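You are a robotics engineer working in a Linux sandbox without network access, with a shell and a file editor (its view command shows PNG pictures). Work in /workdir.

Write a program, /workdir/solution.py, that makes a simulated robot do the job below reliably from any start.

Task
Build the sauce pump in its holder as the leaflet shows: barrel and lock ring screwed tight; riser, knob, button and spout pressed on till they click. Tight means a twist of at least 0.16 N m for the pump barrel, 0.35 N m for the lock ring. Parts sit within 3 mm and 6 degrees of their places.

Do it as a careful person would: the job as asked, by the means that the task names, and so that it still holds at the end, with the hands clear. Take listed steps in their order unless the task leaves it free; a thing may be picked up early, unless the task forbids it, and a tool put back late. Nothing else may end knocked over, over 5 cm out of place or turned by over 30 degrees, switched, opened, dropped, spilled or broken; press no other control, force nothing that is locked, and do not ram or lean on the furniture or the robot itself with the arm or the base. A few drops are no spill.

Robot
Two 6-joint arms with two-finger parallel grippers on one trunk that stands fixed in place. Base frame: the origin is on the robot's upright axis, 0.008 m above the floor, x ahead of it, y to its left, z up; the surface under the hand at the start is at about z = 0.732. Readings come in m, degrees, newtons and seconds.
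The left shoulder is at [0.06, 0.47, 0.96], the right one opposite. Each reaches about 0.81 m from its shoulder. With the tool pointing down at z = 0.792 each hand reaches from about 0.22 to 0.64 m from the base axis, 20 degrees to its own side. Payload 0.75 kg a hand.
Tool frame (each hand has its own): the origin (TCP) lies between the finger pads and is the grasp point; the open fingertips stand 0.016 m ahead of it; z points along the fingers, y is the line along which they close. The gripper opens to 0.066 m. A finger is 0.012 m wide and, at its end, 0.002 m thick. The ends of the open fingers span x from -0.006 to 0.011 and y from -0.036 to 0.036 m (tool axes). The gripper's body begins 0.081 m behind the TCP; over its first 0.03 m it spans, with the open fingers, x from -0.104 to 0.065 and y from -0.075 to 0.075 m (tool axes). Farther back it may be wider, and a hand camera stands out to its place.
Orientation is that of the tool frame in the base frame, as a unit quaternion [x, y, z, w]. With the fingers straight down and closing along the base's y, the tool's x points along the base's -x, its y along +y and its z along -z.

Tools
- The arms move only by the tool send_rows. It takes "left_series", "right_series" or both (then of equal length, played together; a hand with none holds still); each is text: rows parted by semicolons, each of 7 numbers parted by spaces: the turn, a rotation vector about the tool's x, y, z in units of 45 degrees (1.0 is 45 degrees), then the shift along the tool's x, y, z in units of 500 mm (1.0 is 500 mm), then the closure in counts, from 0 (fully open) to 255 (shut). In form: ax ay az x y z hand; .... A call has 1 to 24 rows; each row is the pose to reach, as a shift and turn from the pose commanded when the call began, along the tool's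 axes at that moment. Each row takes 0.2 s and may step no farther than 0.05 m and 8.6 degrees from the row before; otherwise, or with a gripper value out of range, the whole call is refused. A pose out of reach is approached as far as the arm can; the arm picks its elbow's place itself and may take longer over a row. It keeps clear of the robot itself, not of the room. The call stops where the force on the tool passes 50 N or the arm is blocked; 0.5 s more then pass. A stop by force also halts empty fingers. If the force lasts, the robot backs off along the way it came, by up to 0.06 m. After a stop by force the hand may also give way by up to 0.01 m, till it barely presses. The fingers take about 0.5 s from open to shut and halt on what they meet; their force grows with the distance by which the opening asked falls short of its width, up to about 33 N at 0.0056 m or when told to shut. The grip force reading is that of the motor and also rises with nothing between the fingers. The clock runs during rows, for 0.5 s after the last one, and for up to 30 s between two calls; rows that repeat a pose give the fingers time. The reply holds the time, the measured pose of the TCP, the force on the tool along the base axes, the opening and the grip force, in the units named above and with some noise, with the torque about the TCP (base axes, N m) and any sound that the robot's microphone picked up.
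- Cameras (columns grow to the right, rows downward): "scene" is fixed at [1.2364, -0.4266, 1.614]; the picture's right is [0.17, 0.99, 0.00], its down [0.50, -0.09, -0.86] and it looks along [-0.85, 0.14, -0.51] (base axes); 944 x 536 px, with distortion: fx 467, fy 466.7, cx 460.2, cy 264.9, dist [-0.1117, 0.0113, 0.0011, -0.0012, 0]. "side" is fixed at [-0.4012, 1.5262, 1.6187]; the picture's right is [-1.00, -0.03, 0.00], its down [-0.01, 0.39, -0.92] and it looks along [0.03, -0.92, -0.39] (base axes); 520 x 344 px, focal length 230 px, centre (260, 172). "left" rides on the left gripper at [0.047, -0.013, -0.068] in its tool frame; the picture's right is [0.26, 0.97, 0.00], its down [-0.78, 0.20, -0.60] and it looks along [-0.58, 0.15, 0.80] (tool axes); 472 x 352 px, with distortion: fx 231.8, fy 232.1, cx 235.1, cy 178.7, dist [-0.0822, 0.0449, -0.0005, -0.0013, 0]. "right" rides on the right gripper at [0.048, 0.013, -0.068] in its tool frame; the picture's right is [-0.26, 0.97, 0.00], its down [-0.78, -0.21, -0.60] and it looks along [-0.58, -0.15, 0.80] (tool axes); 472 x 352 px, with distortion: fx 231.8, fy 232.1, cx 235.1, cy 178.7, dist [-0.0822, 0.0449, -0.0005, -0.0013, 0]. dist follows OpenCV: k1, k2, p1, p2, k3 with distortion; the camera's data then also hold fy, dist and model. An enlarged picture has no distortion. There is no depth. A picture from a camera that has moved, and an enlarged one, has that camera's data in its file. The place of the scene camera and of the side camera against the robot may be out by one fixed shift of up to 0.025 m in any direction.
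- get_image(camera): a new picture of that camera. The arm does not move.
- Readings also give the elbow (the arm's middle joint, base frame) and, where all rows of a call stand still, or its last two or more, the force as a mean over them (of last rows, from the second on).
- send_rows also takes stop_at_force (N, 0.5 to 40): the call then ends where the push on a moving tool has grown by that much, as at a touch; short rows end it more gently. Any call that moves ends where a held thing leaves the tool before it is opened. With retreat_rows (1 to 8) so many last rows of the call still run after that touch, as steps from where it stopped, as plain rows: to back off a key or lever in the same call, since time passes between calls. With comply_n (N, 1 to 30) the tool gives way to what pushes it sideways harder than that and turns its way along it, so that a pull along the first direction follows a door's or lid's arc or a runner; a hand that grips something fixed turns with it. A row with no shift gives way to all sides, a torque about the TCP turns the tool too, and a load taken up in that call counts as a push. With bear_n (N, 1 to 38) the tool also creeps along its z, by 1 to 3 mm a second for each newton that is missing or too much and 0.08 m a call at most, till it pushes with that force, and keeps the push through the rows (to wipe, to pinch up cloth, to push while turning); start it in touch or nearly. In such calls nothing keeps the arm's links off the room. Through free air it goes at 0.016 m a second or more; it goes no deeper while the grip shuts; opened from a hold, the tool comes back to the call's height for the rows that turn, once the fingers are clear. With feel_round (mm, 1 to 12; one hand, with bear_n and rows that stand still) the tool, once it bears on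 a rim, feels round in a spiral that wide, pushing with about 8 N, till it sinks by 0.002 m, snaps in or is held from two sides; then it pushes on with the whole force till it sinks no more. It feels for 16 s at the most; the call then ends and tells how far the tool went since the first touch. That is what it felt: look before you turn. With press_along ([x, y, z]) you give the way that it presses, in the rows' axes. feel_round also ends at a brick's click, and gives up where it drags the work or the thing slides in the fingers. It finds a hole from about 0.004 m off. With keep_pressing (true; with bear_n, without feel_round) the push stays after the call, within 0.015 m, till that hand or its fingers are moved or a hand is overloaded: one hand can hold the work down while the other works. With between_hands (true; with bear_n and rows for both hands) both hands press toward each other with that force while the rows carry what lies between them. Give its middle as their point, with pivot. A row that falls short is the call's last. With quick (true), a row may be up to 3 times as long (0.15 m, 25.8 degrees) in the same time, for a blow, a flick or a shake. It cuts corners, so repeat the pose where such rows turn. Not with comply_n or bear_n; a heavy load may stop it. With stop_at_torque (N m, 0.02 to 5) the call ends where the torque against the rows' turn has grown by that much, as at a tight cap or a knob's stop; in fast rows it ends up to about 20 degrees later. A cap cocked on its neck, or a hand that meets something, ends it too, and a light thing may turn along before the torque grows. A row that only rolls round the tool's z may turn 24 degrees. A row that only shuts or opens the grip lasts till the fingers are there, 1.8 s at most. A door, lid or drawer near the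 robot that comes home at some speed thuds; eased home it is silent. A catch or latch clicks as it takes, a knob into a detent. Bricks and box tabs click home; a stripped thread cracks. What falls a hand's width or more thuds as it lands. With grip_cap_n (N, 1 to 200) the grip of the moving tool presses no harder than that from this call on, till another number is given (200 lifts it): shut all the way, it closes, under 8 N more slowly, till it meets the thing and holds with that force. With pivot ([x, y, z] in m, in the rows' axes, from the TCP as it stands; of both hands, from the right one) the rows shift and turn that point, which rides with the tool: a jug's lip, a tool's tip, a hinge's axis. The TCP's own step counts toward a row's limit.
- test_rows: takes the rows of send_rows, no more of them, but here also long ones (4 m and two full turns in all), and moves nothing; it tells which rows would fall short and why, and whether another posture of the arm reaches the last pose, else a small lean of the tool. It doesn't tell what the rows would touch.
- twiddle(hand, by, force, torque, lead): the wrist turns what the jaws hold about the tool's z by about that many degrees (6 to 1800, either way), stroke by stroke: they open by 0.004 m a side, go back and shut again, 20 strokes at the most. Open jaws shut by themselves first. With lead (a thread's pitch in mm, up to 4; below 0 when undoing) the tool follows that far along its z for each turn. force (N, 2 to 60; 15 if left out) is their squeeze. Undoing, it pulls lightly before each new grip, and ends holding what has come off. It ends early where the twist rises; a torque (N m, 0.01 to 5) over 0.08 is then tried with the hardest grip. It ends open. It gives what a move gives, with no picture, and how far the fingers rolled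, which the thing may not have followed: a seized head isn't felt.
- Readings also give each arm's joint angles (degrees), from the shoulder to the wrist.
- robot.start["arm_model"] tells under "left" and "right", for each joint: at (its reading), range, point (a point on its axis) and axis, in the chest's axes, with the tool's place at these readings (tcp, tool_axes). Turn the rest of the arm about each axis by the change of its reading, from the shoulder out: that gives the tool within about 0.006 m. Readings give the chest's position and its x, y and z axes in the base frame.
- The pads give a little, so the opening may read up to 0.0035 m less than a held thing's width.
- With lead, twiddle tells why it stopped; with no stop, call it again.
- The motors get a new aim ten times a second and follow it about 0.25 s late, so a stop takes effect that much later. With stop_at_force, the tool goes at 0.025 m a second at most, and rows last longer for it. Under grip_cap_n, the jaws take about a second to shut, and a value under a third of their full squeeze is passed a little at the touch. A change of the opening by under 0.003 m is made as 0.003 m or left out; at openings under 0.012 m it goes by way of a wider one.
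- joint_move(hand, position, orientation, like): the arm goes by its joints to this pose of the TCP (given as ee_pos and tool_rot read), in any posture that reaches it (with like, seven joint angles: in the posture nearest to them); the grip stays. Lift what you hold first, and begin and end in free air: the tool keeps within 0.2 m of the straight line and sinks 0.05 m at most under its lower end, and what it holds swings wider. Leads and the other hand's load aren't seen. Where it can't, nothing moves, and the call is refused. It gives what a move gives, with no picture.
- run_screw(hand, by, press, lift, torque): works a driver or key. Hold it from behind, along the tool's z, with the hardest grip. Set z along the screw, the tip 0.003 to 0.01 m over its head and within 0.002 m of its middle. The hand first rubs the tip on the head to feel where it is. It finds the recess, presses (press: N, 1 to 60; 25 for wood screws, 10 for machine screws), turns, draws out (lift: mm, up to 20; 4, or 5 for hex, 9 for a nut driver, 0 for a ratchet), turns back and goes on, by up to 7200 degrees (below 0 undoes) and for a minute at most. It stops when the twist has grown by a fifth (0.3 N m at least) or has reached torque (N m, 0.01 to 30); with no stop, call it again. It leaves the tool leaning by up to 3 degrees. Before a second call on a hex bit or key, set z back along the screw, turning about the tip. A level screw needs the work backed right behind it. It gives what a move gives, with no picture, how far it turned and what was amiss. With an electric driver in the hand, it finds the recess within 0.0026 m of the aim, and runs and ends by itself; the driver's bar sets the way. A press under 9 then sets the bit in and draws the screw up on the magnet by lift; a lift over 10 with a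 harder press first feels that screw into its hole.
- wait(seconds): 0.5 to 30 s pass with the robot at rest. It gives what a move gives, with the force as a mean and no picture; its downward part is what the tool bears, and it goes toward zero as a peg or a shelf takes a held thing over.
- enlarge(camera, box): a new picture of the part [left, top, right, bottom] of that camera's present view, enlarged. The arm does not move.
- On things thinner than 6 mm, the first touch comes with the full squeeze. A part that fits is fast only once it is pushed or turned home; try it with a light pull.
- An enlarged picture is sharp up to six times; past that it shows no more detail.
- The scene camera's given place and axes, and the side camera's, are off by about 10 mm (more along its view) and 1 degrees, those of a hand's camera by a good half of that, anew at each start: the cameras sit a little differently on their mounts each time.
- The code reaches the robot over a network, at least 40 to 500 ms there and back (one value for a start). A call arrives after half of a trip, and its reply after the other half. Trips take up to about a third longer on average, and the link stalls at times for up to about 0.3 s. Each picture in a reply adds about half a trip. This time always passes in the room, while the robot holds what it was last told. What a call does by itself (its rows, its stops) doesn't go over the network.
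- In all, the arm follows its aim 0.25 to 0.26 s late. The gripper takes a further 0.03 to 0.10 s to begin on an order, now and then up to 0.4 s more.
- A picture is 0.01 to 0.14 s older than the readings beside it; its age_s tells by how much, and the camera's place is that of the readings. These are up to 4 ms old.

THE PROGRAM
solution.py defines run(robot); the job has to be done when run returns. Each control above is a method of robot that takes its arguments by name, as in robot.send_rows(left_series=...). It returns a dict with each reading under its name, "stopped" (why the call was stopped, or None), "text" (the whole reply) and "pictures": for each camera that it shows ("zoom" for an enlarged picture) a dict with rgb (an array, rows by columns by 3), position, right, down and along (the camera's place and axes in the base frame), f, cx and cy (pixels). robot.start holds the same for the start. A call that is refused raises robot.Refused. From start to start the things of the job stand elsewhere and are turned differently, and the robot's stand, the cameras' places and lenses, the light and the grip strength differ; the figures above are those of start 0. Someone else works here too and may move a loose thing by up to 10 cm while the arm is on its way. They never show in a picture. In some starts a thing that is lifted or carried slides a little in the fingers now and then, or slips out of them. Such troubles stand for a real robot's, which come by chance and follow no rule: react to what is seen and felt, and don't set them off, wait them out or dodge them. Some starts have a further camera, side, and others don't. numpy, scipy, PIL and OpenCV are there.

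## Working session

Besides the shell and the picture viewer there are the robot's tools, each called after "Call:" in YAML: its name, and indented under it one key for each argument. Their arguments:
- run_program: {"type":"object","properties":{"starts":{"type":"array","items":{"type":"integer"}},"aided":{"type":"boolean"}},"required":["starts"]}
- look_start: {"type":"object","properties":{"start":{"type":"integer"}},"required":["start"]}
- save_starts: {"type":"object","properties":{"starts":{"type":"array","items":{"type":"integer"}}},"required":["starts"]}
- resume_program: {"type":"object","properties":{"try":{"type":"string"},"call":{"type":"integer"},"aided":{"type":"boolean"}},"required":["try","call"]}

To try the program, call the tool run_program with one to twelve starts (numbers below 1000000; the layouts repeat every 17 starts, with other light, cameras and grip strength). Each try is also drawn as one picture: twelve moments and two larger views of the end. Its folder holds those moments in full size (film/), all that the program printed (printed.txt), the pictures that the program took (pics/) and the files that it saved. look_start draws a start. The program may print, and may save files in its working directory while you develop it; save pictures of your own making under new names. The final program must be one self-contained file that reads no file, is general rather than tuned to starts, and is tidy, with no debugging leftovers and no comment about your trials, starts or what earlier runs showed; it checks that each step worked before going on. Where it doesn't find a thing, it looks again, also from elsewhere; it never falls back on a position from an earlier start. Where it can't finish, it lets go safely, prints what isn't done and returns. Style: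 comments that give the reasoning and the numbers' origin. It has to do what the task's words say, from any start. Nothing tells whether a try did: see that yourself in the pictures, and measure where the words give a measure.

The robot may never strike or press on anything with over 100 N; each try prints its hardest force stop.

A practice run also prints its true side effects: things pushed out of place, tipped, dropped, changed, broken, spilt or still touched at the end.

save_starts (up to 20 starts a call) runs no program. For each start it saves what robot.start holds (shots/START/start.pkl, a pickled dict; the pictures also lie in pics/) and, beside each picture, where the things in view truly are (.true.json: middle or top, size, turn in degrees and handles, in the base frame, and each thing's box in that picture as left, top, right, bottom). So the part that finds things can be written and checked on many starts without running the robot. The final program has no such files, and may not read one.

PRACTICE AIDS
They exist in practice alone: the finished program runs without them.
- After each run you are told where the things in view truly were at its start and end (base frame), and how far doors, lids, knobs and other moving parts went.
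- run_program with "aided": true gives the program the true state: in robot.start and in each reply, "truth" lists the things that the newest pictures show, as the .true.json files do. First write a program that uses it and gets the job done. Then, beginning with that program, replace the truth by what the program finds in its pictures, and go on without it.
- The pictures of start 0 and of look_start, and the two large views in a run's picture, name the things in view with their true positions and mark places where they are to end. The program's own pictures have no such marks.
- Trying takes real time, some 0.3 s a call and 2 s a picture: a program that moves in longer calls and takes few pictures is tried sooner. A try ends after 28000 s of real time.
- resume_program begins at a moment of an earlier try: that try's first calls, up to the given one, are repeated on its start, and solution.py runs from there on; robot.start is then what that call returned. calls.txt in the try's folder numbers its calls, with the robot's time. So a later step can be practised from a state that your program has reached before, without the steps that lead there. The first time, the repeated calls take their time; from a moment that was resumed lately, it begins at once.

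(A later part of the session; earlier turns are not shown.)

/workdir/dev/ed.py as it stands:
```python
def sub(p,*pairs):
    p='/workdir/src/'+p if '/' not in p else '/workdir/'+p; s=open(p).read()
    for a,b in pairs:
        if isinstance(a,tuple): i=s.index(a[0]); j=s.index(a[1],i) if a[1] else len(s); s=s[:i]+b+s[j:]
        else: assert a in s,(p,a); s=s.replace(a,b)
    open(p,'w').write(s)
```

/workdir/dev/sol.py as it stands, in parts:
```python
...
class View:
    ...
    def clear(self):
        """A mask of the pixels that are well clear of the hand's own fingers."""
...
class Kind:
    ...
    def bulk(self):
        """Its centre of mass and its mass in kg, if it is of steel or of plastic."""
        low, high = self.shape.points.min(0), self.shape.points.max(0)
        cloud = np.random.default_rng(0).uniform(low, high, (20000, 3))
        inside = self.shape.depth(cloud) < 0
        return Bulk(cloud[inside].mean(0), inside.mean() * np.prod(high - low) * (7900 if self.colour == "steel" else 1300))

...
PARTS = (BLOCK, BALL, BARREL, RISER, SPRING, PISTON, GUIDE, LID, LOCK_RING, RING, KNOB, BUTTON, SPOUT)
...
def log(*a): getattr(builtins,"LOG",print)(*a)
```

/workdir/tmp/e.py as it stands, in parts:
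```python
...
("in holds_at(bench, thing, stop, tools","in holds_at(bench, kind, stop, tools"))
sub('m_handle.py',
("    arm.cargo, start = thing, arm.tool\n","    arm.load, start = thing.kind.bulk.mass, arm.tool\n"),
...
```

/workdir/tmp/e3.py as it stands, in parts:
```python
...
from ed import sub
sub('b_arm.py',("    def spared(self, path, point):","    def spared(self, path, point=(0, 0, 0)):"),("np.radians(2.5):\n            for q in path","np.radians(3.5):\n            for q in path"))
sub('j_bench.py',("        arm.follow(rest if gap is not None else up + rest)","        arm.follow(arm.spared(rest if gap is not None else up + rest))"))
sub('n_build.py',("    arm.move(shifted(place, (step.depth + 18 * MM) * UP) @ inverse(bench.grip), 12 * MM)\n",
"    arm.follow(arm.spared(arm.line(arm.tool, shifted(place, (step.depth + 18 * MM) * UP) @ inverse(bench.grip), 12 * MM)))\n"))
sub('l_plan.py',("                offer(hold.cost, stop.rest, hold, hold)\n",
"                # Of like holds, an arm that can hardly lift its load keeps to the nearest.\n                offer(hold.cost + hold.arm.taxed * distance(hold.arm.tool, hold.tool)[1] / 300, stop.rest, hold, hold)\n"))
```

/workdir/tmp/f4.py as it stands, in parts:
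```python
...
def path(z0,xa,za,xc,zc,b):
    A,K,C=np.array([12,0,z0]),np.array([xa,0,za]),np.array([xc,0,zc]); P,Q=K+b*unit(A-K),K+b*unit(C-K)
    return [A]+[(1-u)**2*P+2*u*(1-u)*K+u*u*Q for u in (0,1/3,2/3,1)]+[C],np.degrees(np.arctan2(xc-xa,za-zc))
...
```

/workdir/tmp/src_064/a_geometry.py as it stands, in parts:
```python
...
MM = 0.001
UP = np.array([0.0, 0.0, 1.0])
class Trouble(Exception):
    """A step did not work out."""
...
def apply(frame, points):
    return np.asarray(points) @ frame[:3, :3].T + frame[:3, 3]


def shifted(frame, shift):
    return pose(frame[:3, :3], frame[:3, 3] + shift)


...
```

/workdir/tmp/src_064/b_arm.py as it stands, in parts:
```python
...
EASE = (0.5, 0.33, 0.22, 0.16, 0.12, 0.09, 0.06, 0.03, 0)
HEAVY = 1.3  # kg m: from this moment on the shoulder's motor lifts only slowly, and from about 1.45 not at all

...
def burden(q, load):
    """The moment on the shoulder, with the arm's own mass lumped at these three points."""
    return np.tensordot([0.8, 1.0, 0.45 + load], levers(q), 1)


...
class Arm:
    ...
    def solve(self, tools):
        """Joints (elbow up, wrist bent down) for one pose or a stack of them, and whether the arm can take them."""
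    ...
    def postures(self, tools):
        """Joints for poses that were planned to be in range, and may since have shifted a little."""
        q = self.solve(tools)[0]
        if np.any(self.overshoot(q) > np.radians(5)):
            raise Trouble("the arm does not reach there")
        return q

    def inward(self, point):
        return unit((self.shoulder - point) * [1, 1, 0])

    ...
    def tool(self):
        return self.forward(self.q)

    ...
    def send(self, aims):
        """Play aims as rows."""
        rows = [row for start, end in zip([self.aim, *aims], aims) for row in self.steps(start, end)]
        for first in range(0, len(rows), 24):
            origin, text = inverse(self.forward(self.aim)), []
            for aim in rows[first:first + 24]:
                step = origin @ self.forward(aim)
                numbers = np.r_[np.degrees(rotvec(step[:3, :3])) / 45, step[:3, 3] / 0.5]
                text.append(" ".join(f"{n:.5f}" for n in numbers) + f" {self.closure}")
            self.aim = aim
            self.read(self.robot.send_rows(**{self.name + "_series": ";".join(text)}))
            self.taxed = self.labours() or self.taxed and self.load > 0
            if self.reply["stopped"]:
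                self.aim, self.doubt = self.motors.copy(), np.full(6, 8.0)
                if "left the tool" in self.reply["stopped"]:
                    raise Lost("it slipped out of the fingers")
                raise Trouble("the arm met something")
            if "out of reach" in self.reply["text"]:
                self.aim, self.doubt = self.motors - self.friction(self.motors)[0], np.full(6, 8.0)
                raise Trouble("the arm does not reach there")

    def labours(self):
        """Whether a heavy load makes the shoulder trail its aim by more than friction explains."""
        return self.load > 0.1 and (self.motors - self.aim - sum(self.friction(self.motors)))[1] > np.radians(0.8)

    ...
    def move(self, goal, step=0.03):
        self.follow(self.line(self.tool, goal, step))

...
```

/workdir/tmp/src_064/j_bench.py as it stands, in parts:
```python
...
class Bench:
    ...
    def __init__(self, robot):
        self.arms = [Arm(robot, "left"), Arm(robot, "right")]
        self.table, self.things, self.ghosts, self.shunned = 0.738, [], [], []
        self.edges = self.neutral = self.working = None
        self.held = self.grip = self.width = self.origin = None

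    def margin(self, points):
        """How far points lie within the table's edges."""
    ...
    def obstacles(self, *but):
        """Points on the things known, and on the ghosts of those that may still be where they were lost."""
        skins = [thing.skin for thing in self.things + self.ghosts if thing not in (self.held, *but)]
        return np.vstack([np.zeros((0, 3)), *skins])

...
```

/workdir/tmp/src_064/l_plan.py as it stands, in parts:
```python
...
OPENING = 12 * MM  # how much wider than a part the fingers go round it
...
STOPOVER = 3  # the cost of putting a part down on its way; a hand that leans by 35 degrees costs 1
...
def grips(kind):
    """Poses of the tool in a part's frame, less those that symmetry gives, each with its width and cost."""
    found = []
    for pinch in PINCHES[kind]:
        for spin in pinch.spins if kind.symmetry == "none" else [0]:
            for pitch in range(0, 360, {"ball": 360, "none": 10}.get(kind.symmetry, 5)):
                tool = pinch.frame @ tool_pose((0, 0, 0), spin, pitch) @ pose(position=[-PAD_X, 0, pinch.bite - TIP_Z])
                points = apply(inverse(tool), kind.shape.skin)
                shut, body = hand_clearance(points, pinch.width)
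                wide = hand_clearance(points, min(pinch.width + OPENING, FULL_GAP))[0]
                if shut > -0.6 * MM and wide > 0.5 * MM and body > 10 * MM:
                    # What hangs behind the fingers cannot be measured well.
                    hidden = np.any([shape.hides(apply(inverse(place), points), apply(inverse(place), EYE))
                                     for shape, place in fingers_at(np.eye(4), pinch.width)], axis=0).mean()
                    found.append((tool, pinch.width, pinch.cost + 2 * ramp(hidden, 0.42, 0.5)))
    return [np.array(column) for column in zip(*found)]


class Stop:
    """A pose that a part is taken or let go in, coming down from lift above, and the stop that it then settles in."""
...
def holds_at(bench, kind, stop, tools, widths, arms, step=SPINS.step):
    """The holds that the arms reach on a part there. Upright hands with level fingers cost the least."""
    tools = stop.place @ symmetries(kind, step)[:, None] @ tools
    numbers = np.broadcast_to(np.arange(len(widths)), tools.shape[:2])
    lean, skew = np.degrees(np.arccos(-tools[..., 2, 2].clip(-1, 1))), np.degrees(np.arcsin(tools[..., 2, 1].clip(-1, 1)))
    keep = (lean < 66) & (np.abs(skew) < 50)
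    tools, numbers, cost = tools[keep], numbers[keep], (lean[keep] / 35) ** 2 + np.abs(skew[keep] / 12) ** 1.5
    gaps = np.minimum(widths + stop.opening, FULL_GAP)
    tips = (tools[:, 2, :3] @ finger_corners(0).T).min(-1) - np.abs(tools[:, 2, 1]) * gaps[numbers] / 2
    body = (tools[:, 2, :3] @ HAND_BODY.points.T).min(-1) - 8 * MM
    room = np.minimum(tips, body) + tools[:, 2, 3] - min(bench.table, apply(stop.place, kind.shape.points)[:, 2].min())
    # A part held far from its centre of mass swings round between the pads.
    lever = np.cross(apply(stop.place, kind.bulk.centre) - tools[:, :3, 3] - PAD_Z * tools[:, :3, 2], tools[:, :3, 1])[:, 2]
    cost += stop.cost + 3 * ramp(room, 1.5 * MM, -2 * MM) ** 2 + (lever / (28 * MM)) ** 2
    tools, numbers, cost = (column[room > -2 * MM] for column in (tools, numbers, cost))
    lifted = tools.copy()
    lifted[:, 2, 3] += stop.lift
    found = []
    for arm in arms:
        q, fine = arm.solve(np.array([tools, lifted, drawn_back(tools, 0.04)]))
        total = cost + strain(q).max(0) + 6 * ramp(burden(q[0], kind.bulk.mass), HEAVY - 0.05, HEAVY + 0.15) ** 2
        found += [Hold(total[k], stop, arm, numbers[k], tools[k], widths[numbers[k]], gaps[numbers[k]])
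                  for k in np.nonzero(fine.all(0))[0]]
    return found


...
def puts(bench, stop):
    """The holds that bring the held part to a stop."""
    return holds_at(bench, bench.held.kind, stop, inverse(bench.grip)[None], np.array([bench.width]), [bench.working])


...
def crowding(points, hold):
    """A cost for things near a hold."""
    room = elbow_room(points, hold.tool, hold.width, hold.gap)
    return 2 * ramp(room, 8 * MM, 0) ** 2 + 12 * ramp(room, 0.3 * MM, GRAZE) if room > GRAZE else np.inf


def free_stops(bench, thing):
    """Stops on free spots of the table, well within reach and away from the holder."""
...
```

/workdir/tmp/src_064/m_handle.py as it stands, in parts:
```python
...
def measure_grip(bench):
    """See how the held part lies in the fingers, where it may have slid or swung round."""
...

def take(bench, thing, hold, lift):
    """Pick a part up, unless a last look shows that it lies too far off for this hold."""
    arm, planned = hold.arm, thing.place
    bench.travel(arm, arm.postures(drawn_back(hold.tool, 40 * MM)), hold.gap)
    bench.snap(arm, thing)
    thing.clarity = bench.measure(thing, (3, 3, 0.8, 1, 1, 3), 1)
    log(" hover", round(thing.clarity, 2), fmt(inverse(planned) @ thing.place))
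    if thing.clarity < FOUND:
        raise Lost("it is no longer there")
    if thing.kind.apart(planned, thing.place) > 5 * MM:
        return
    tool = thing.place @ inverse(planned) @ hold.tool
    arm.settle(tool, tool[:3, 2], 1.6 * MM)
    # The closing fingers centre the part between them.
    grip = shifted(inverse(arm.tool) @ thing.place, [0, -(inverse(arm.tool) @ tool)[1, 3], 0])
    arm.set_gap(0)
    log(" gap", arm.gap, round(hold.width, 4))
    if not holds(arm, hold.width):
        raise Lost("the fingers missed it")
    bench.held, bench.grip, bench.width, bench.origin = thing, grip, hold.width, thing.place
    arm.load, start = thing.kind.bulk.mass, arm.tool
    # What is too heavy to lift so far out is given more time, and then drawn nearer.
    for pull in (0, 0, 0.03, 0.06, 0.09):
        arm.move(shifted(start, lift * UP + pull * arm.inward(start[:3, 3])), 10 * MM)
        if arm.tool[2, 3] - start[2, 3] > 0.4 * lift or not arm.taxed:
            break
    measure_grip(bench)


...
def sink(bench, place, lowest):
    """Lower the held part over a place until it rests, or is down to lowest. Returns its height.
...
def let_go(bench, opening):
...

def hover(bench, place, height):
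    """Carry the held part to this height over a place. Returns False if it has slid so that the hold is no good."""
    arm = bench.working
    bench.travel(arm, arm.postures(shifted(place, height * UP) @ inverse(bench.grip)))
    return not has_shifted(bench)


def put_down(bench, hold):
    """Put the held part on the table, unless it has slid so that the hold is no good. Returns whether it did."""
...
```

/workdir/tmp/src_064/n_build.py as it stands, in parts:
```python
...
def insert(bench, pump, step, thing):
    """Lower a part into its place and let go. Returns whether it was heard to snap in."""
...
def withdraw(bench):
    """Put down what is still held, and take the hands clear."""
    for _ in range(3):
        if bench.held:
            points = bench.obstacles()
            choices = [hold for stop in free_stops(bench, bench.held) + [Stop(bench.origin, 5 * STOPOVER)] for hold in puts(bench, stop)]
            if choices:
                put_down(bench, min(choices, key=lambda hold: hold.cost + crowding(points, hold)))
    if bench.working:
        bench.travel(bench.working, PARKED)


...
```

```bash
cd /workdir && export OMP_NUM_THREADS=1 && python3 - <<'EOF'
import sys; sys.path.insert(0,'dev')
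from ed import sub
sub('b_arm.py',
('''HEAVY = 1.3  # kg m: from this moment on the shoulder's motor lifts only slowly, and from about 1.45 not at all''',
 '''HEAVY, TOO_HEAVY = 1.3, 1.45  # kg m: from these moments on a shoulder of usual strength lifts only slowly, or not at all'''),
('''                raise Trouble("the arm met something")''','''                raise Trouble("the arm is blocked")'''))
sub('j_bench.py',
('''        self.held = self.grip = self.width = self.origin = None
''','''        self.held = self.grip = self.width = self.origin = None
        self.limits = dict.fromkeys(PARTS, TOO_HEAVY)  # the least moment at which a shoulder has stalled with each part
'''))
sub('l_plan.py',
('''    found = []
    for arm in arms:
        q, fine = arm.solve(np.array([tools, lifted''','''    found, limit = [], bench.limits[kind]
    for arm in arms:
        q, fine = arm.solve(np.array([tools, lifted'''),
('''HEAVY - 0.05, HEAVY + 0.15) ** 2''','''limit - 0.2, limit) ** 2'''))
sub('m_handle.py',
('''def take(bench, thing, hold, lift):
    """Pick a part up, unless a last look shows that it lies too far off for this hold."""''',
'''def hoist(bench, lift):
    """Lift the part that was just gripped. Returns False if it is set back, to be taken by another hold.

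    What is too heavy for the shoulder so far out is first given more time. After that, plans shun such postures.
    Where they find no easier one, the part is drawn nearer.
    """
    arm, kind = bench.working, bench.held.kind
    arm.load, start, moment = kind.bulk.mass, arm.tool, burden(arm.q, kind.bulk.mass)
    for pull in np.repeat([0, 0.03, 0.06, 0.09], 2):
        if pull and moment < bench.limits[kind] - 0.05:
            bench.limits[kind] = moment
            arm.move(start, 5 * MM)
            return False
        arm.move(shifted(start, lift * UP + pull * arm.inward(start[:3, 3])), 10 * MM)
        # The elbow alone makes up to half of the lift.
        if arm.tool[2, 3] - start[2, 3] > 0.75 * lift or not arm.labours():
            break
    return True


def take(bench, thing, hold, lift):
    """Pick a part up, unless it proves to lie too far off or to be too heavy for this hold."""'''),
('''    arm.load, start = thing.kind.bulk.mass, arm.tool
    # What is too heavy to lift so far out is given more time, and then drawn nearer.
    for pull in (0, 0, 0.03, 0.06, 0.09):
        arm.move(shifted(start, lift * UP + pull * arm.inward(start[:3, 3])), 10 * MM)
        if arm.tool[2, 3] - start[2, 3] > 0.4 * lift or not arm.taxed:
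            break
    measure_grip(bench)
''','''    if hoist(bench, lift):
        measure_grip(bench)
    else:
        log(" SET BACK", bench.limits[thing.kind])
        let_go(bench, hold.stop.opening)
        thing.place = bench.origin
'''))
sub('n_build.py',
('''    """Put down what is still held, and take the hands clear."""
    for _ in range(3):
        if bench.held:
            points = bench.obstacles()
            choices = [hold for stop in free_stops(bench, bench.held) + [Stop(bench.origin, 5 * STOPOVER)] for hold in puts(bench, stop)]
            if choices:
                put_down(bench, min(choices, key=lambda hold: hold.cost + crowding(points, hold)))
''','''    """Put down what is still held, on a free spot or else right under the hand, and take the hands clear."""
    for _ in range(3):
        if bench.held:
            points = bench.obstacles()
            choices = [hold for stop in free_stops(bench, bench.held) + [Stop(bench.origin, 5 * STOPOVER)] for hold in puts(bench, stop)]
            if choices:
                with suppress(Trouble):
                    put_down(bench, min(choices, key=lambda hold: hold.cost + crowding(points, hold)))
    if bench.held:
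        place = bench.working.tool @ bench.grip
        with suppress(Trouble):
            sink(bench, place, bench.table - apply(place, bench.held.shape.points)[:, 2].min() - 3 * MM)
        let_go(bench, OPENING)
'''))
EOF
sed -n 1,20p src/a_geometry.py; grep -n "^PARTS" src/*.py; cat dev/exp_all.py | head -60
```

```text
import itertools
from collections import namedtuple
from copy import copy
from functools import cache, cached_property
from heapq import heappop, heappush
from operator import itemgetter

import cv2
import numpy as np
from scipy.spatial import ConvexHull, cKDTree
from scipy.spatial.distance import cdist
from scipy.spatial.transform import Rotation

# Lengths are in metres and poses are 4 x 4 matrices in the base frame, unless a name says otherwise.
MM = 0.001
UP = np.array([0.0, 0.0, 1.0])


class Trouble(Exception):
    """A step did not work out."""
src/f_parts.py:160:PARTS = (BLOCK, BALL, BARREL, RISER, SPRING, PISTON, GUIDE, LID, LOCK_RING, RING, KNOB, BUTTON, SPOUT)
exec(open('/workdir/dev/faults.py').read(),globals())
import traceback
RESUME=None
def run(robot):
    t0=time.process_time(); b=begin(robot,RESUME and RESUME[0]); k=RESUME[1] if RESUME else -1; b.__dict__.setdefault('origin',None)
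    arm_faults()
    for a in b.arms: a.__dict__.setdefault('taxed',False)
    try:
        if not RESUME: take_stock(b); checkpoint(b,'stock')
        if not hasattr(b,'pump'): b.pump=Pump(b)
        for k in range(max(k,0),len(STEPS)):
            log('STEP',k,STEPS[k].kind.name); carry_out(b,b.pump,STEPS[k]); checkpoint(b,f's{k}')
        k='all'; withdraw(b)
    except Exception as e:
        log(traceback.format_exc()); print('STOP',k,repr(e))
        try: withdraw(b)
        except Exception as e: log(traceback.format_exc())
    log('END',k,'cpu',round(time.process_time()-t0),'sim',REC.now)
```

```bash
cd /workdir && export OMP_NUM_THREADS=1 && python3 - <<'EOF'
import sys; sys.path.insert(0,'dev')
from ed import sub
sub('a_geometry.py',('from copy import copy\n','from contextlib import suppress\nfrom copy import copy\n'))
sub('m_handle.py',
('''    """Lift the part that was just gripped. Returns False if it is set back, to be taken by another hold.
''','''    """Lift the part that was just gripped. Returns False if it is better taken by another hold.
'''),
('''            arm.move(start, 5 * MM)
            return False''','''            return False'''),
('''        let_go(bench, hold.stop.opening)
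        thing.place = bench.origin
''','''        abandon(bench, bench.origin, hold.stop.opening)
'''),
('''def hover(bench, place, height):''','''def abandon(bench, place, opening):
    """Lower the held part to a place right below it, or as far as it will go, and let go."""
    thing = bench.held
    with suppress(Trouble):
        sink(bench, place, 0)
    let_go(bench, opening)
    thing.place = place


def hover(bench, place, height):'''))
sub('n_build.py',
('''        with suppress(Trouble):
            sink(bench, place, bench.table - apply(place, bench.held.shape.points)[:, 2].min() - 3 * MM)
        let_go(bench, OPENING)
''','''        abandon(bench, shifted(place, (bench.table - apply(place, bench.held.shape.points)[:, 2].min()) * UP), OPENING)
'''))
EOF
dev/go.sh; python3 -c "
import sys; sys.path.insert(0,'dev'); import sol"; grep -h "met something" -c runs/044_start4[013]/printed.txt runs/046_start69/printed.txt runs/062_start145/printed.txt; grep -h "met something" runs/044_start4[013]/printed.txt runs/046_start69/printed.txt runs/062_start145/printed.txt | sort | uniq -c
```

```text
faults:
1
2
1
1
4
      1 colour button: the arm met something
      6 pump barrel: the arm met something
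      1 valve ball: the arm met something
      1 valve block: the arm met something
```

Call:
run_program:
  starts: [175,147,181,100,36,38,149,182,184,189]
  aided: true

```text
start 175: the program ran to its end; ended at 2280 s after 983 calls; force stops 0; side effects: none; picture: runs/068_start175/film.png
truly, at the start (base frame, m): valve block middle [0.586, 0.272, 0.759], turned -100.0 degrees; valve ball middle [0.524, 0.05, 0.755], turned 45.0 degrees; valve ball middle [0.558, -0.12, 0.758], turned 167.0 degrees; return spring middle [0.347, 0.145, 0.764], turned 123.0 degrees; piston middle [0.623, 0.168, 0.795], turned 170.0 degrees; rod guide middle [0.3, 0.222, 0.754], turned -91.0 degrees; pump lid middle [0.371, -0.107, 0.749], turned -71.0 degrees; portion ring middle [0.38, -0.285, 0.746], turned 13.0 degrees; portion ring middle [0.479, -0.255, 0.746], turned -152.0 degrees; pump barrel middle [0.307, 0.324, 0.767], turned 146.0 degrees; riser pipe middle [0.6, -0.047, 0.762], turned 35.0 degrees; lock ring middle [0.453, 0.463, 0.753], turned 114.0 degrees; pump knob middle [0.473, -0.408, 0.753], turned -5.0 degrees; colour button middle [0.599, -0.317, 0.749], turned -90.0 degrees; spout middle [0.569, 0.141, 0.757], turned 104.0 degrees; drying board middle [0.591, -0.162, 0.753], turned -94.0 degrees
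truly, at the end (base frame, m): valve block middle [0.482, 0.066, 0.764], turned -91.0 degrees; piston middle [0.483, 0.093, 0.867], turned 109.0 degrees; rod guide middle [0.483, 0.093, 0.872], turned 162.0 degrees; pump lid middle [0.483, 0.072, 0.861], turned -92.0 degrees; pump barrel middle [0.482, 0.094, 0.819], turned 59.0 degrees; riser pipe middle [0.481, 0.028, 0.823], turned -78.0 degrees; lock ring middle [0.482, 0.094, 0.868], turned -32.0 degrees; pump knob middle [0.483, 0.093, 0.92], turned 134.0 degrees; colour button middle [0.483, 0.093, 0.934], turned 31.0 degrees; spout middle [0.48, 0.006, 0.878], turned -91.0 degrees; ham rose middle [0.392, -0.577, 0.754], turned -107.0 degrees; ham rose middle [0.457, -0.575, 0.754], turned 108.0 degrees; ham dish middle [0.457, -0.578, 0.749], turned -90.0 degrees; artichoke quarter middle [0.392, -0.706, 0.752], turned -99.0 degrees; ham rose middle [0.522, -0.574, 0.754], turned -81.0 degrees; artichoke quarter middle [0.457, -0.707, 0.752], turned 78.0 degrees

start 147: the program ran to its end; ended at 1991 s after 883 calls; force stops 0; side effects: none; picture: runs/068_start147/film.png
truly, at the start (base frame, m): valve block middle [0.352, -0.082, 0.749], turned -169.0 degrees; valve ball middle [0.331, -0.46, 0.74], turned 150.0 degrees; return spring middle [0.491, 0.13, 0.755], turned 71.0 degrees; piston middle [0.587, 0.004, 0.785], turned -140.0 degrees; rod guide middle [0.411, 0.163, 0.744], turned 19.0 degrees; pump lid middle [0.394, -0.317, 0.739], turned -139.0 degrees; portion ring middle [0.44, -0.607, 0.737], turned 170.0 degrees; pump barrel middle [0.451, 0.0, 0.758], turned 92.0 degrees; riser pipe middle [0.358, -0.544, 0.747], turned -6.0 degrees; lock ring middle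 [0.519, 0.239, 0.743], turned 43.0 degrees; pump knob middle [0.639, -0.153, 0.744], turned 115.0 degrees; colour button middle [0.518, -0.489, 0.74], turned 161.0 degrees; spout middle [0.515, -0.683, 0.742], turned -173.0 degrees; drying board middle [0.601, -0.437, 0.743], turned -87.0 degrees
truly, at the end (base frame, m): valve block middle [0.513, -0.177, 0.754], turned -89.0 degrees; pump lid middle [0.513, -0.171, 0.852], turned -89.0 degrees; pump barrel middle [0.512, -0.149, 0.81], turned 160.0 degrees; riser pipe middle [0.513, -0.215, 0.814], turned -74.0 degrees; lock ring middle [0.512, -0.149, 0.859], turned -10.0 degrees; pump knob middle [0.511, -0.148, 0.911], turned -56.0 degrees; colour button middle [0.511, -0.148, 0.925], turned 147.0 degrees; spout middle [0.514, -0.236, 0.868], turned -87.0 degrees
pump barrel: the arm is blocked
pump barrel: it has shifted in the fingers

start 181: the program ran to its end; ended at 2172 s after 980 calls; force stops 0; side effects: none; picture: runs/068_start181/film.png
truly, at the start (base frame, m): valve block middle [0.352, -0.082, 0.749], turned -169.0 degrees; valve ball middle [0.331, -0.46, 0.74], turned 151.0 degrees; return spring middle [0.491, 0.13, 0.755], turned 71.0 degrees; piston middle [0.587, 0.004, 0.785], turned -140.0 degrees; rod guide middle [0.41, 0.164, 0.744], turned 19.0 degrees; pump lid middle [0.395, -0.317, 0.739], turned -139.0 degrees; portion ring middle [0.44, -0.607, 0.737], turned 170.0 degrees; pump barrel middle [0.451, 0.0, 0.758], turned 92.0 degrees; riser pipe middle [0.352, -0.543, 0.747], turned -6.0 degrees; lock ring middle [0.519, 0.24, 0.743], turned 43.0 degrees; pump knob middle [0.639, -0.153, 0.744], turned 115.0 degrees; spout middle [0.516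, -0.682, 0.742], turned -174.0 degrees; drying board middle [0.601, -0.436, 0.743], turned -87.0 degrees
truly, at the end (base frame, m): valve block middle [0.512, -0.176, 0.754], turned -88.0 degrees; return spring middle [0.51, -0.148, 0.782], turned 82.0 degrees; piston middle [0.51, -0.148, 0.857], turned 136.0 degrees; rod guide middle [0.51, -0.148, 0.863], turned -163.0 degrees; pump lid middle [0.511, -0.17, 0.852], turned -88.0 degrees; pump barrel middle [0.51, -0.148, 0.81], turned -1.0 degrees; riser pipe middle [0.513, -0.214, 0.814], turned -71.0 degrees; lock ring middle [0.51, -0.148, 0.859], turned -113.0 degrees; pump knob middle [0.51, -0.148, 0.911], turned -112.0 degrees; spout middle [0.514, -0.235, 0.868], turned -87.0 degrees
lock ring: it has shifted in the fingers
spout: it slipped out of the fingers
spout: it slipped out of the fingers

start 100: the program ran to its end; ended at 664 s after 242 calls; force stops 0; side effects: none; picture: runs/068_start100/film.png
truly, at the start (base frame, m): valve block middle [0.444, 0.127, 0.758], turned -175.0 degrees; valve ball middle [0.651, -0.158, 0.749], turned -8.0 degrees; valve ball middle [0.611, -0.076, 0.749], turned -56.0 degrees; return spring middle [0.645, 0.198, 0.764], turned 157.0 degrees; piston middle [0.487, 0.265, 0.794], turned 12.0 degrees; rod guide middle [0.548, 0.155, 0.753], turned -95.0 degrees; pump lid middle [0.399, -0.253, 0.748], turned -82.0 degrees; portion ring middle [0.475, -0.402, 0.746], turned 26.0 degrees; portion ring middle [0.324, -0.535, 0.746], turned -85.0 degrees; pump barrel middle [0.334, -0.046, 0.766], turned -61.0 degrees; riser pipe middle [0.359, -0.453, 0.756], turned 18.0 degrees; lock ring middle [0.621, 0.068, 0.752], turned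 -95.0 degrees; pump knob middle [0.57, -0.163, 0.753], turned -141.0 degrees; colour button middle [0.389, -0.372, 0.749], turned 69.0 degrees; spout middle [0.645, -0.308, 0.754], turned -111.0 degrees; drying board middle [0.594, -0.325, 0.752], turned -78.0 degrees
truly, at the end (base frame, m): valve block middle [0.495, -0.049, 0.763], turned -93.0 degrees; valve ball middle [0.495, -0.021, 0.766], turned 47.0 degrees; valve ball middle [0.492, -0.086, 0.766], turned -13.0 degrees; return spring middle [0.645, 0.198, 0.764], turned 157.0 degrees; piston middle [0.487, 0.265, 0.794], turned 12.0 degrees; rod guide middle [0.548, 0.155, 0.753], turned -95.0 degrees; pump lid middle [0.399, -0.253, 0.748], turned -82.0 degrees; portion ring middle [0.475, -0.402, 0.746], turned 26.0 degrees; portion ring middle [0.324, -0.535, 0.746], turned -85.0 degrees; pump barrel middle [0.411, 0.051, 0.768], turned -143.0 degrees; riser pipe middle [0.359, -0.453, 0.756], turned 18.0 degrees; lock ring middle [0.621, 0.068, 0.752], turned -95.0 degrees; pump knob middle [0.57, -0.163, 0.753], turned -141.0 degrees; colour button middle [0.389, -0.372, 0.749], turned 69.0 degrees; spout middle [0.645, -0.308, 0.754], turned -111.0 degrees; ham rose middle [0.379, -0.687, 0.753], turned -109.0 degrees
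pump barrel: the arm is blocked
pump barrel: the arm is blocked
pump barrel: the arm is blocked
pump barrel: the arm is blocked
pump barrel: the arm is blocked
pump barrel: the arm is blocked
pump barrel: the arm is blocked
STOP 3 Trouble('the arm is blocked')

start 36: the program ran to its end; ended at 1912 s after 835 calls; force stops 0; side effects: none; picture: runs/068_start36/film.png
truly, at the start (base frame, m): valve block middle [0.342, 0.457, 0.759], turned 86.0 degrees; valve ball middle [0.342, -0.36, 0.75], turned -137.0 degrees; valve ball middle [0.553, 0.07, 0.75], turned -60.0 degrees; return spring middle [0.595, 0.205, 0.764], turned -46.0 degrees; piston middle [0.454, 0.339, 0.795], turned 13.0 degrees; rod guide middle [0.312, 0.204, 0.754], turned -73.0 degrees; pump lid middle [0.384, -0.109, 0.749], turned 178.0 degrees; portion ring middle [0.244, -0.194, 0.746], turned -87.0 degrees; portion ring middle [0.427, -0.216, 0.746], turned 175.0 degrees; pump barrel middle [0.333, 0.091, 0.767], turned 69.0 degrees; riser pipe middle [0.355, -0.293, 0.756], turned -10.0 degrees; lock ring middle [0.508, 0.261, 0.753], turned -152.0 degrees; pump knob middle [0.642, -0.217, 0.753], turned 58.0 degrees; colour button middle [0.634, -0.134, 0.749], turned -15.0 degrees; spout middle [0.504, -0.386, 0.751], turned 0.0 degrees; drying board middle [0.525, -0.159, 0.753], turned -90.0 degrees
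truly, at the end (base frame, m): valve block middle [0.453, 0.105, 0.764], turned -92.0 degrees; piston middle [0.453, 0.132, 0.867], turned -108.0 degrees; rod guide middle [0.453, 0.132, 0.872], turned -76.0 degrees; pump lid middle [0.453, 0.111, 0.861], turned -92.0 degrees; portion ring middle [0.453, 0.132, 0.898], turned 113.0 degrees; portion ring middle [0.453, 0.132, 0.888], turned 71.0 degrees; pump barrel middle [0.454, 0.133, 0.819], turned -151.0 degrees; riser pipe middle [0.451, 0.067, 0.823], turned -93.0 degrees; lock ring middle [0.454, 0.133, 0.868], turned 146.0 degrees; pump knob middle [0.453, 0.132, 0.92], turned 44.0 degrees; colour button middle [0.453, 0.132, 0.934], turned -5.0 degrees; spout middle [0.451, 0.046, 0.878], turned -91.0 degrees; ham rose middle [0.357, -0.537, 0.754], turned -108.0 degrees; ham rose middle [0.422, -0.536, 0.754], turned 107.0 degrees; ham dish middle [0.422, -0.539, 0.749], turned -90.0 degrees; artichoke quarter middle [0.356, -0.666, 0.752], turned -99.0 degrees

start 38: the program ran to its end; ended at 2456 s after 994 calls; force stops 0; side effects: none; picture: runs/068_start38/film.png
truly, at the start (base frame, m): valve block middle [0.329, -0.041, 0.75], turned 70.0 degrees; valve ball middle [0.454, -0.425, 0.741], turned -127.0 degrees; valve ball middle [0.3, -0.283, 0.741], turned 42.0 degrees; return spring middle [0.417, 0.382, 0.755], turned 138.0 degrees; piston middle [0.451, 0.147, 0.786], turned 158.0 degrees; rod guide middle [0.322, 0.085, 0.745], turned -134.0 degrees; pump lid middle [0.418, -0.209, 0.74], turned -93.0 degrees; portion ring middle [0.296, -0.212, 0.737], turned 44.0 degrees; pump barrel middle [0.597, -0.077, 0.758], turned -1.0 degrees; riser pipe middle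 [0.45, -0.05, 0.752], turned 10.0 degrees; lock ring middle [0.316, 0.223, 0.744], turned -34.0 degrees; pump knob middle [0.323, -0.397, 0.744], turned -94.0 degrees; colour button middle [0.682, -0.289, 0.74], turned 57.0 degrees; spout middle [0.61, 0.111, 0.743], turned -70.0 degrees; drying board middle [0.575, -0.255, 0.744], turned -87.0 degrees
truly, at the end (base frame, m): valve block middle [0.485, 0.004, 0.755], turned -88.0 degrees; piston middle [0.484, 0.033, 0.858], turned -120.0 degrees; rod guide middle [0.484, 0.033, 0.863], turned 42.0 degrees; pump lid middle [0.486, 0.01, 0.852], turned -90.0 degrees; portion ring middle [0.484, 0.033, 0.888], turned -46.0 degrees; pump barrel middle [0.485, 0.032, 0.81], turned -103.0 degrees; riser pipe middle [0.486, -0.033, 0.814], turned -148.0 degrees; lock ring middle [0.485, 0.032, 0.859], turned 115.0 degrees; pump knob middle [0.484, 0.033, 0.911], turned 4.0 degrees; spout middle [0.487, -0.055, 0.869], turned -88.0 degrees; ham rose middle [0.432, -0.643, 0.745], turned -104.0 degrees; ham rose middle [0.497, -0.638, 0.745], turned 111.0 degrees; ham dish middle [0.497, -0.64, 0.74], turned -87.0 degrees
colour button: the fingers missed it
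spout: it is no longer there

start 149: the program ran to its end; ended at 2230 s after 941 calls; force stops 0; side effects: none; picture: runs/068_start149/film.png
truly, at the start (base frame, m): valve block middle [0.452, 0.2, 0.751], turned -169.0 degrees; valve ball middle [0.425, -0.382, 0.742], turned 129.0 degrees; valve ball middle [0.578, -0.154, 0.742], turned -141.0 degrees; return spring middle [0.594, 0.105, 0.757], turned 54.0 degrees; piston middle [0.411, 0.401, 0.787], turned -79.0 degrees; rod guide middle [0.4, 0.307, 0.746], turned 29.0 degrees; pump lid middle [0.398, -0.226, 0.741], turned -102.0 degrees; portion ring middle [0.366, -0.429, 0.739], turned -78.0 degrees; pump barrel middle [0.65, 0.275, 0.759], turned 9.0 degrees; riser pipe middle [0.427, -0.045, 0.752], turned 179.0 degrees; lock ring middle [0.628, -0.047, 0.745], turned 125.0 degrees; pump knob middle [0.274, -0.348, 0.746], turned 116.0 degrees; colour button middle [0.372, -0.505, 0.742], turned 109.0 degrees; spout middle [0.58, -0.263, 0.752], turned -76.0 degrees; drying board middle [0.559, -0.297, 0.745], turned -84.0 degrees
truly, at the end (base frame, m): valve block middle [0.494, -0.023, 0.756], turned -96.0 degrees; return spring middle [0.496, 0.006, 0.784], turned 92.0 degrees; pump lid middle [0.495, -0.016, 0.853], turned -96.0 degrees; portion ring middle [0.496, 0.006, 0.881], turned -164.0 degrees; pump barrel middle [0.497, 0.005, 0.812], turned 100.0 degrees; riser pipe middle [0.49, -0.061, 0.816], turned -116.0 degrees; lock ring middle [0.497, 0.005, 0.86], turned 147.0 degrees; pump knob middle [0.496, 0.005, 0.913], turned 55.0 degrees; spout middle [0.488, -0.082, 0.87], turned -96.0 degrees; ham rose middle [0.353, -0.657, 0.746], turned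 -112.0 degrees; ham rose middle [0.418, -0.66, 0.746], turned 103.0 degrees; ham dish middle [0.417, -0.663, 0.741], turned -95.0 degrees; ham rose middle [0.483, -0.665, 0.746], turned -85.0 degrees; artichoke quarter middle [0.343, -0.785, 0.744], turned -103.0 degrees
riser pipe: it has shifted in the fingers

start 182: the program ran to its end; ended at 2375 s after 947 calls; force stops 0; side effects: none; picture: runs/068_start182/film.png
truly, at the start (base frame, m): valve block middle [0.353, 0.161, 0.758], turned 91.0 degrees; valve ball middle [0.326, -0.406, 0.749], turned 46.0 degrees; valve ball middle [0.716, -0.363, 0.749], turned -154.0 degrees; return spring middle [0.726, 0.283, 0.763], turned 34.0 degrees; piston middle [0.498, 0.206, 0.794], turned -104.0 degrees; rod guide middle [0.62, 0.101, 0.753], turned -77.0 degrees; pump lid middle [0.404, -0.206, 0.748], turned -93.0 degrees; portion ring middle [0.267, -0.233, 0.745], turned -4.0 degrees; portion ring middle [0.449, -0.461, 0.745], turned -132.0 degrees; pump barrel middle [0.453, 0.102, 0.766], turned -162.0 degrees; riser pipe middle [0.647, -0.067, 0.755], turned -53.0 degrees; lock ring middle [0.344, -0.069, 0.752], turned -98.0 degrees; pump knob middle [0.349, -0.35, 0.752], turned -29.0 degrees; colour button middle [0.544, -0.143, 0.748], turned 54.0 degrees; spout middle [0.266, -0.488, 0.75], turned -155.0 degrees
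truly, at the end (base frame, m): valve block middle [0.498, -0.02, 0.763], turned -96.0 degrees; rod guide middle [0.501, 0.009, 0.871], turned -35.0 degrees; pump lid middle [0.498, -0.014, 0.86], turned -95.0 degrees; pump barrel middle [0.501, 0.008, 0.818], turned 174.0 degrees; riser pipe middle [0.495, -0.058, 0.822], turned -32.0 degrees; lock ring middle [0.501, 0.008, 0.867], turned -162.0 degrees; pump knob middle [0.501, 0.009, 0.919], turned 58.0 degrees; colour button middle [0.501, 0.009, 0.933], turned 35.0 degrees; spout middle [0.492, -0.079, 0.877], turned -97.0 degrees; ham rose middle [0.35, -0.653, 0.753], turned -112.0 degrees; ham rose middle [0.415, -0.657, 0.753], turned 103.0 degrees; ham dish middle [0.415, -0.66, 0.748], turned -95.0 degrees; ham rose middle [0.48, -0.663, 0.753], turned -86.0 degrees; artichoke quarter middle [0.338, -0.782, 0.751], turned -104.0 degrees

start 184: the program ran to its end; ended at 2296 s after 1050 calls; force stops 0; side effects: none; picture: runs/068_start184/film.png
truly, at the start (base frame, m): valve block middle [0.399, 0.376, 0.759], turned -12.0 degrees; valve ball middle [0.54, -0.052, 0.758], turned 4.0 degrees; return spring middle [0.547, 0.256, 0.764], turned 8.0 degrees; piston middle [0.446, 0.253, 0.795], turned -152.0 degrees; rod guide middle [0.608, 0.144, 0.754], turned 41.0 degrees; pump lid middle [0.384, -0.12, 0.749], turned 103.0 degrees; portion ring middle [0.357, -0.342, 0.746], turned -86.0 degrees; portion ring middle [0.398, -0.251, 0.746], turned -156.0 degrees; pump barrel middle [0.351, 0.125, 0.767], turned 12.0 degrees; riser pipe middle [0.596, -0.056, 0.762], turned -120.0 degrees; lock ring middle [0.425, 0.482, 0.753], turned 146.0 degrees; pump knob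 middle [0.324, -0.29, 0.753], turned -83.0 degrees; colour button middle [0.414, -0.299, 0.75], turned -72.0 degrees; spout middle [0.453, 0.042, 0.762], turned 14.0 degrees; drying board middle [0.566, -0.152, 0.753], turned -91.0 degrees
truly, at the end (base frame, m): valve block middle [0.481, 0.107, 0.764], turned -91.0 degrees; return spring middle [0.482, 0.135, 0.791], turned -18.0 degrees; piston middle [0.483, 0.135, 0.867], turned -40.0 degrees; rod guide middle [0.483, 0.135, 0.872], turned 6.0 degrees; pump lid middle [0.482, 0.113, 0.861], turned -91.0 degrees; portion ring middle [0.483, 0.135, 0.889], turned 70.0 degrees; portion ring middle [0.482, 0.135, 0.898], turned -136.0 degrees; pump barrel middle [0.482, 0.135, 0.82], turned -151.0 degrees; riser pipe middle [0.481, 0.069, 0.824], turned -153.0 degrees; lock ring middle [0.482, 0.135, 0.868], turned -106.0 degrees; pump knob middle [0.483, 0.135, 0.921], turned -142.0 degrees; colour button middle [0.483, 0.135, 0.935], turned -157.0 degrees; spout middle [0.481, 0.048, 0.878], turned -90.0 degrees; ham rose middle [0.398, -0.537, 0.754], turned -106.0 degrees; ham rose middle [0.463, -0.535, 0.754], turned 109.0 degrees; artichoke quarter middle [0.399, -0.666, 0.752], turned -98.0 degrees
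pump lid: it has shifted in the fingers
pump lid: it has shifted in the fingers
pump lid: it has shifted in the fingers

start 189: the program ran to its end; ended at 2122 s after 954 calls; force stops 0; side effects: none; picture: runs/068_start189/film.png
truly, at the start (base frame, m): valve block middle [0.342, 0.457, 0.759], turned 86.0 degrees; valve ball middle [0.342, -0.36, 0.75], turned -137.0 degrees; valve ball middle [0.553, 0.07, 0.75], turned -60.0 degrees; return spring middle [0.595, 0.205, 0.764], turned -46.0 degrees; piston middle [0.454, 0.339, 0.795], turned 13.0 degrees; rod guide middle [0.312, 0.204, 0.754], turned -73.0 degrees; pump lid middle [0.384, -0.109, 0.749], turned 178.0 degrees; portion ring middle [0.244, -0.194, 0.746], turned -87.0 degrees; portion ring middle [0.427, -0.216, 0.746], turned 175.0 degrees; pump barrel middle [0.333, 0.091, 0.767], turned 69.0 degrees; riser pipe middle [0.355, -0.293, 0.756], turned -10.0 degrees; lock ring middle [0.508, 0.261, 0.753], turned -152.0 degrees; pump knob middle [0.642, -0.217, 0.753], turned 58.0 degrees; colour button middle [0.634, -0.134, 0.749], turned -15.0 degrees; spout middle [0.508, -0.387, 0.751], turned 1.0 degrees; drying board middle [0.525, -0.159, 0.753], turned -90.0 degrees
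truly, at the end (base frame, m): valve block middle [0.452, 0.105, 0.764], turned -90.0 degrees; return spring middle [0.453, 0.133, 0.791], turned 34.0 degrees; piston middle [0.451, 0.132, 0.867], turned -128.0 degrees; rod guide middle [0.451, 0.132, 0.872], turned 59.0 degrees; pump lid middle [0.452, 0.111, 0.861], turned -92.0 degrees; pump barrel middle [0.452, 0.133, 0.819], turned -151.0 degrees; riser pipe middle [0.451, 0.067, 0.823], turned -91.0 degrees; lock ring middle [0.452, 0.133, 0.868], turned 87.0 degrees; pump knob middle [0.451, 0.132, 0.92], turned 53.0 degrees; colour button middle [0.451, 0.132, 0.934], turned 11.0 degrees; spout middle [0.451, 0.046, 0.878], turned -90.0 degrees; ham rose middle [0.357, -0.537, 0.754], turned -108.0 degrees; ham rose middle [0.422, -0.536, 0.754], turned 107.0 degrees; ham dish middle [0.422, -0.539, 0.749], turned -90.0 degrees; artichoke quarter middle [0.356, -0.666, 0.752], turned -99.0 degrees; artichoke quarter middle [0.421, -0.668, 0.752], turned 77.0 degrees
```

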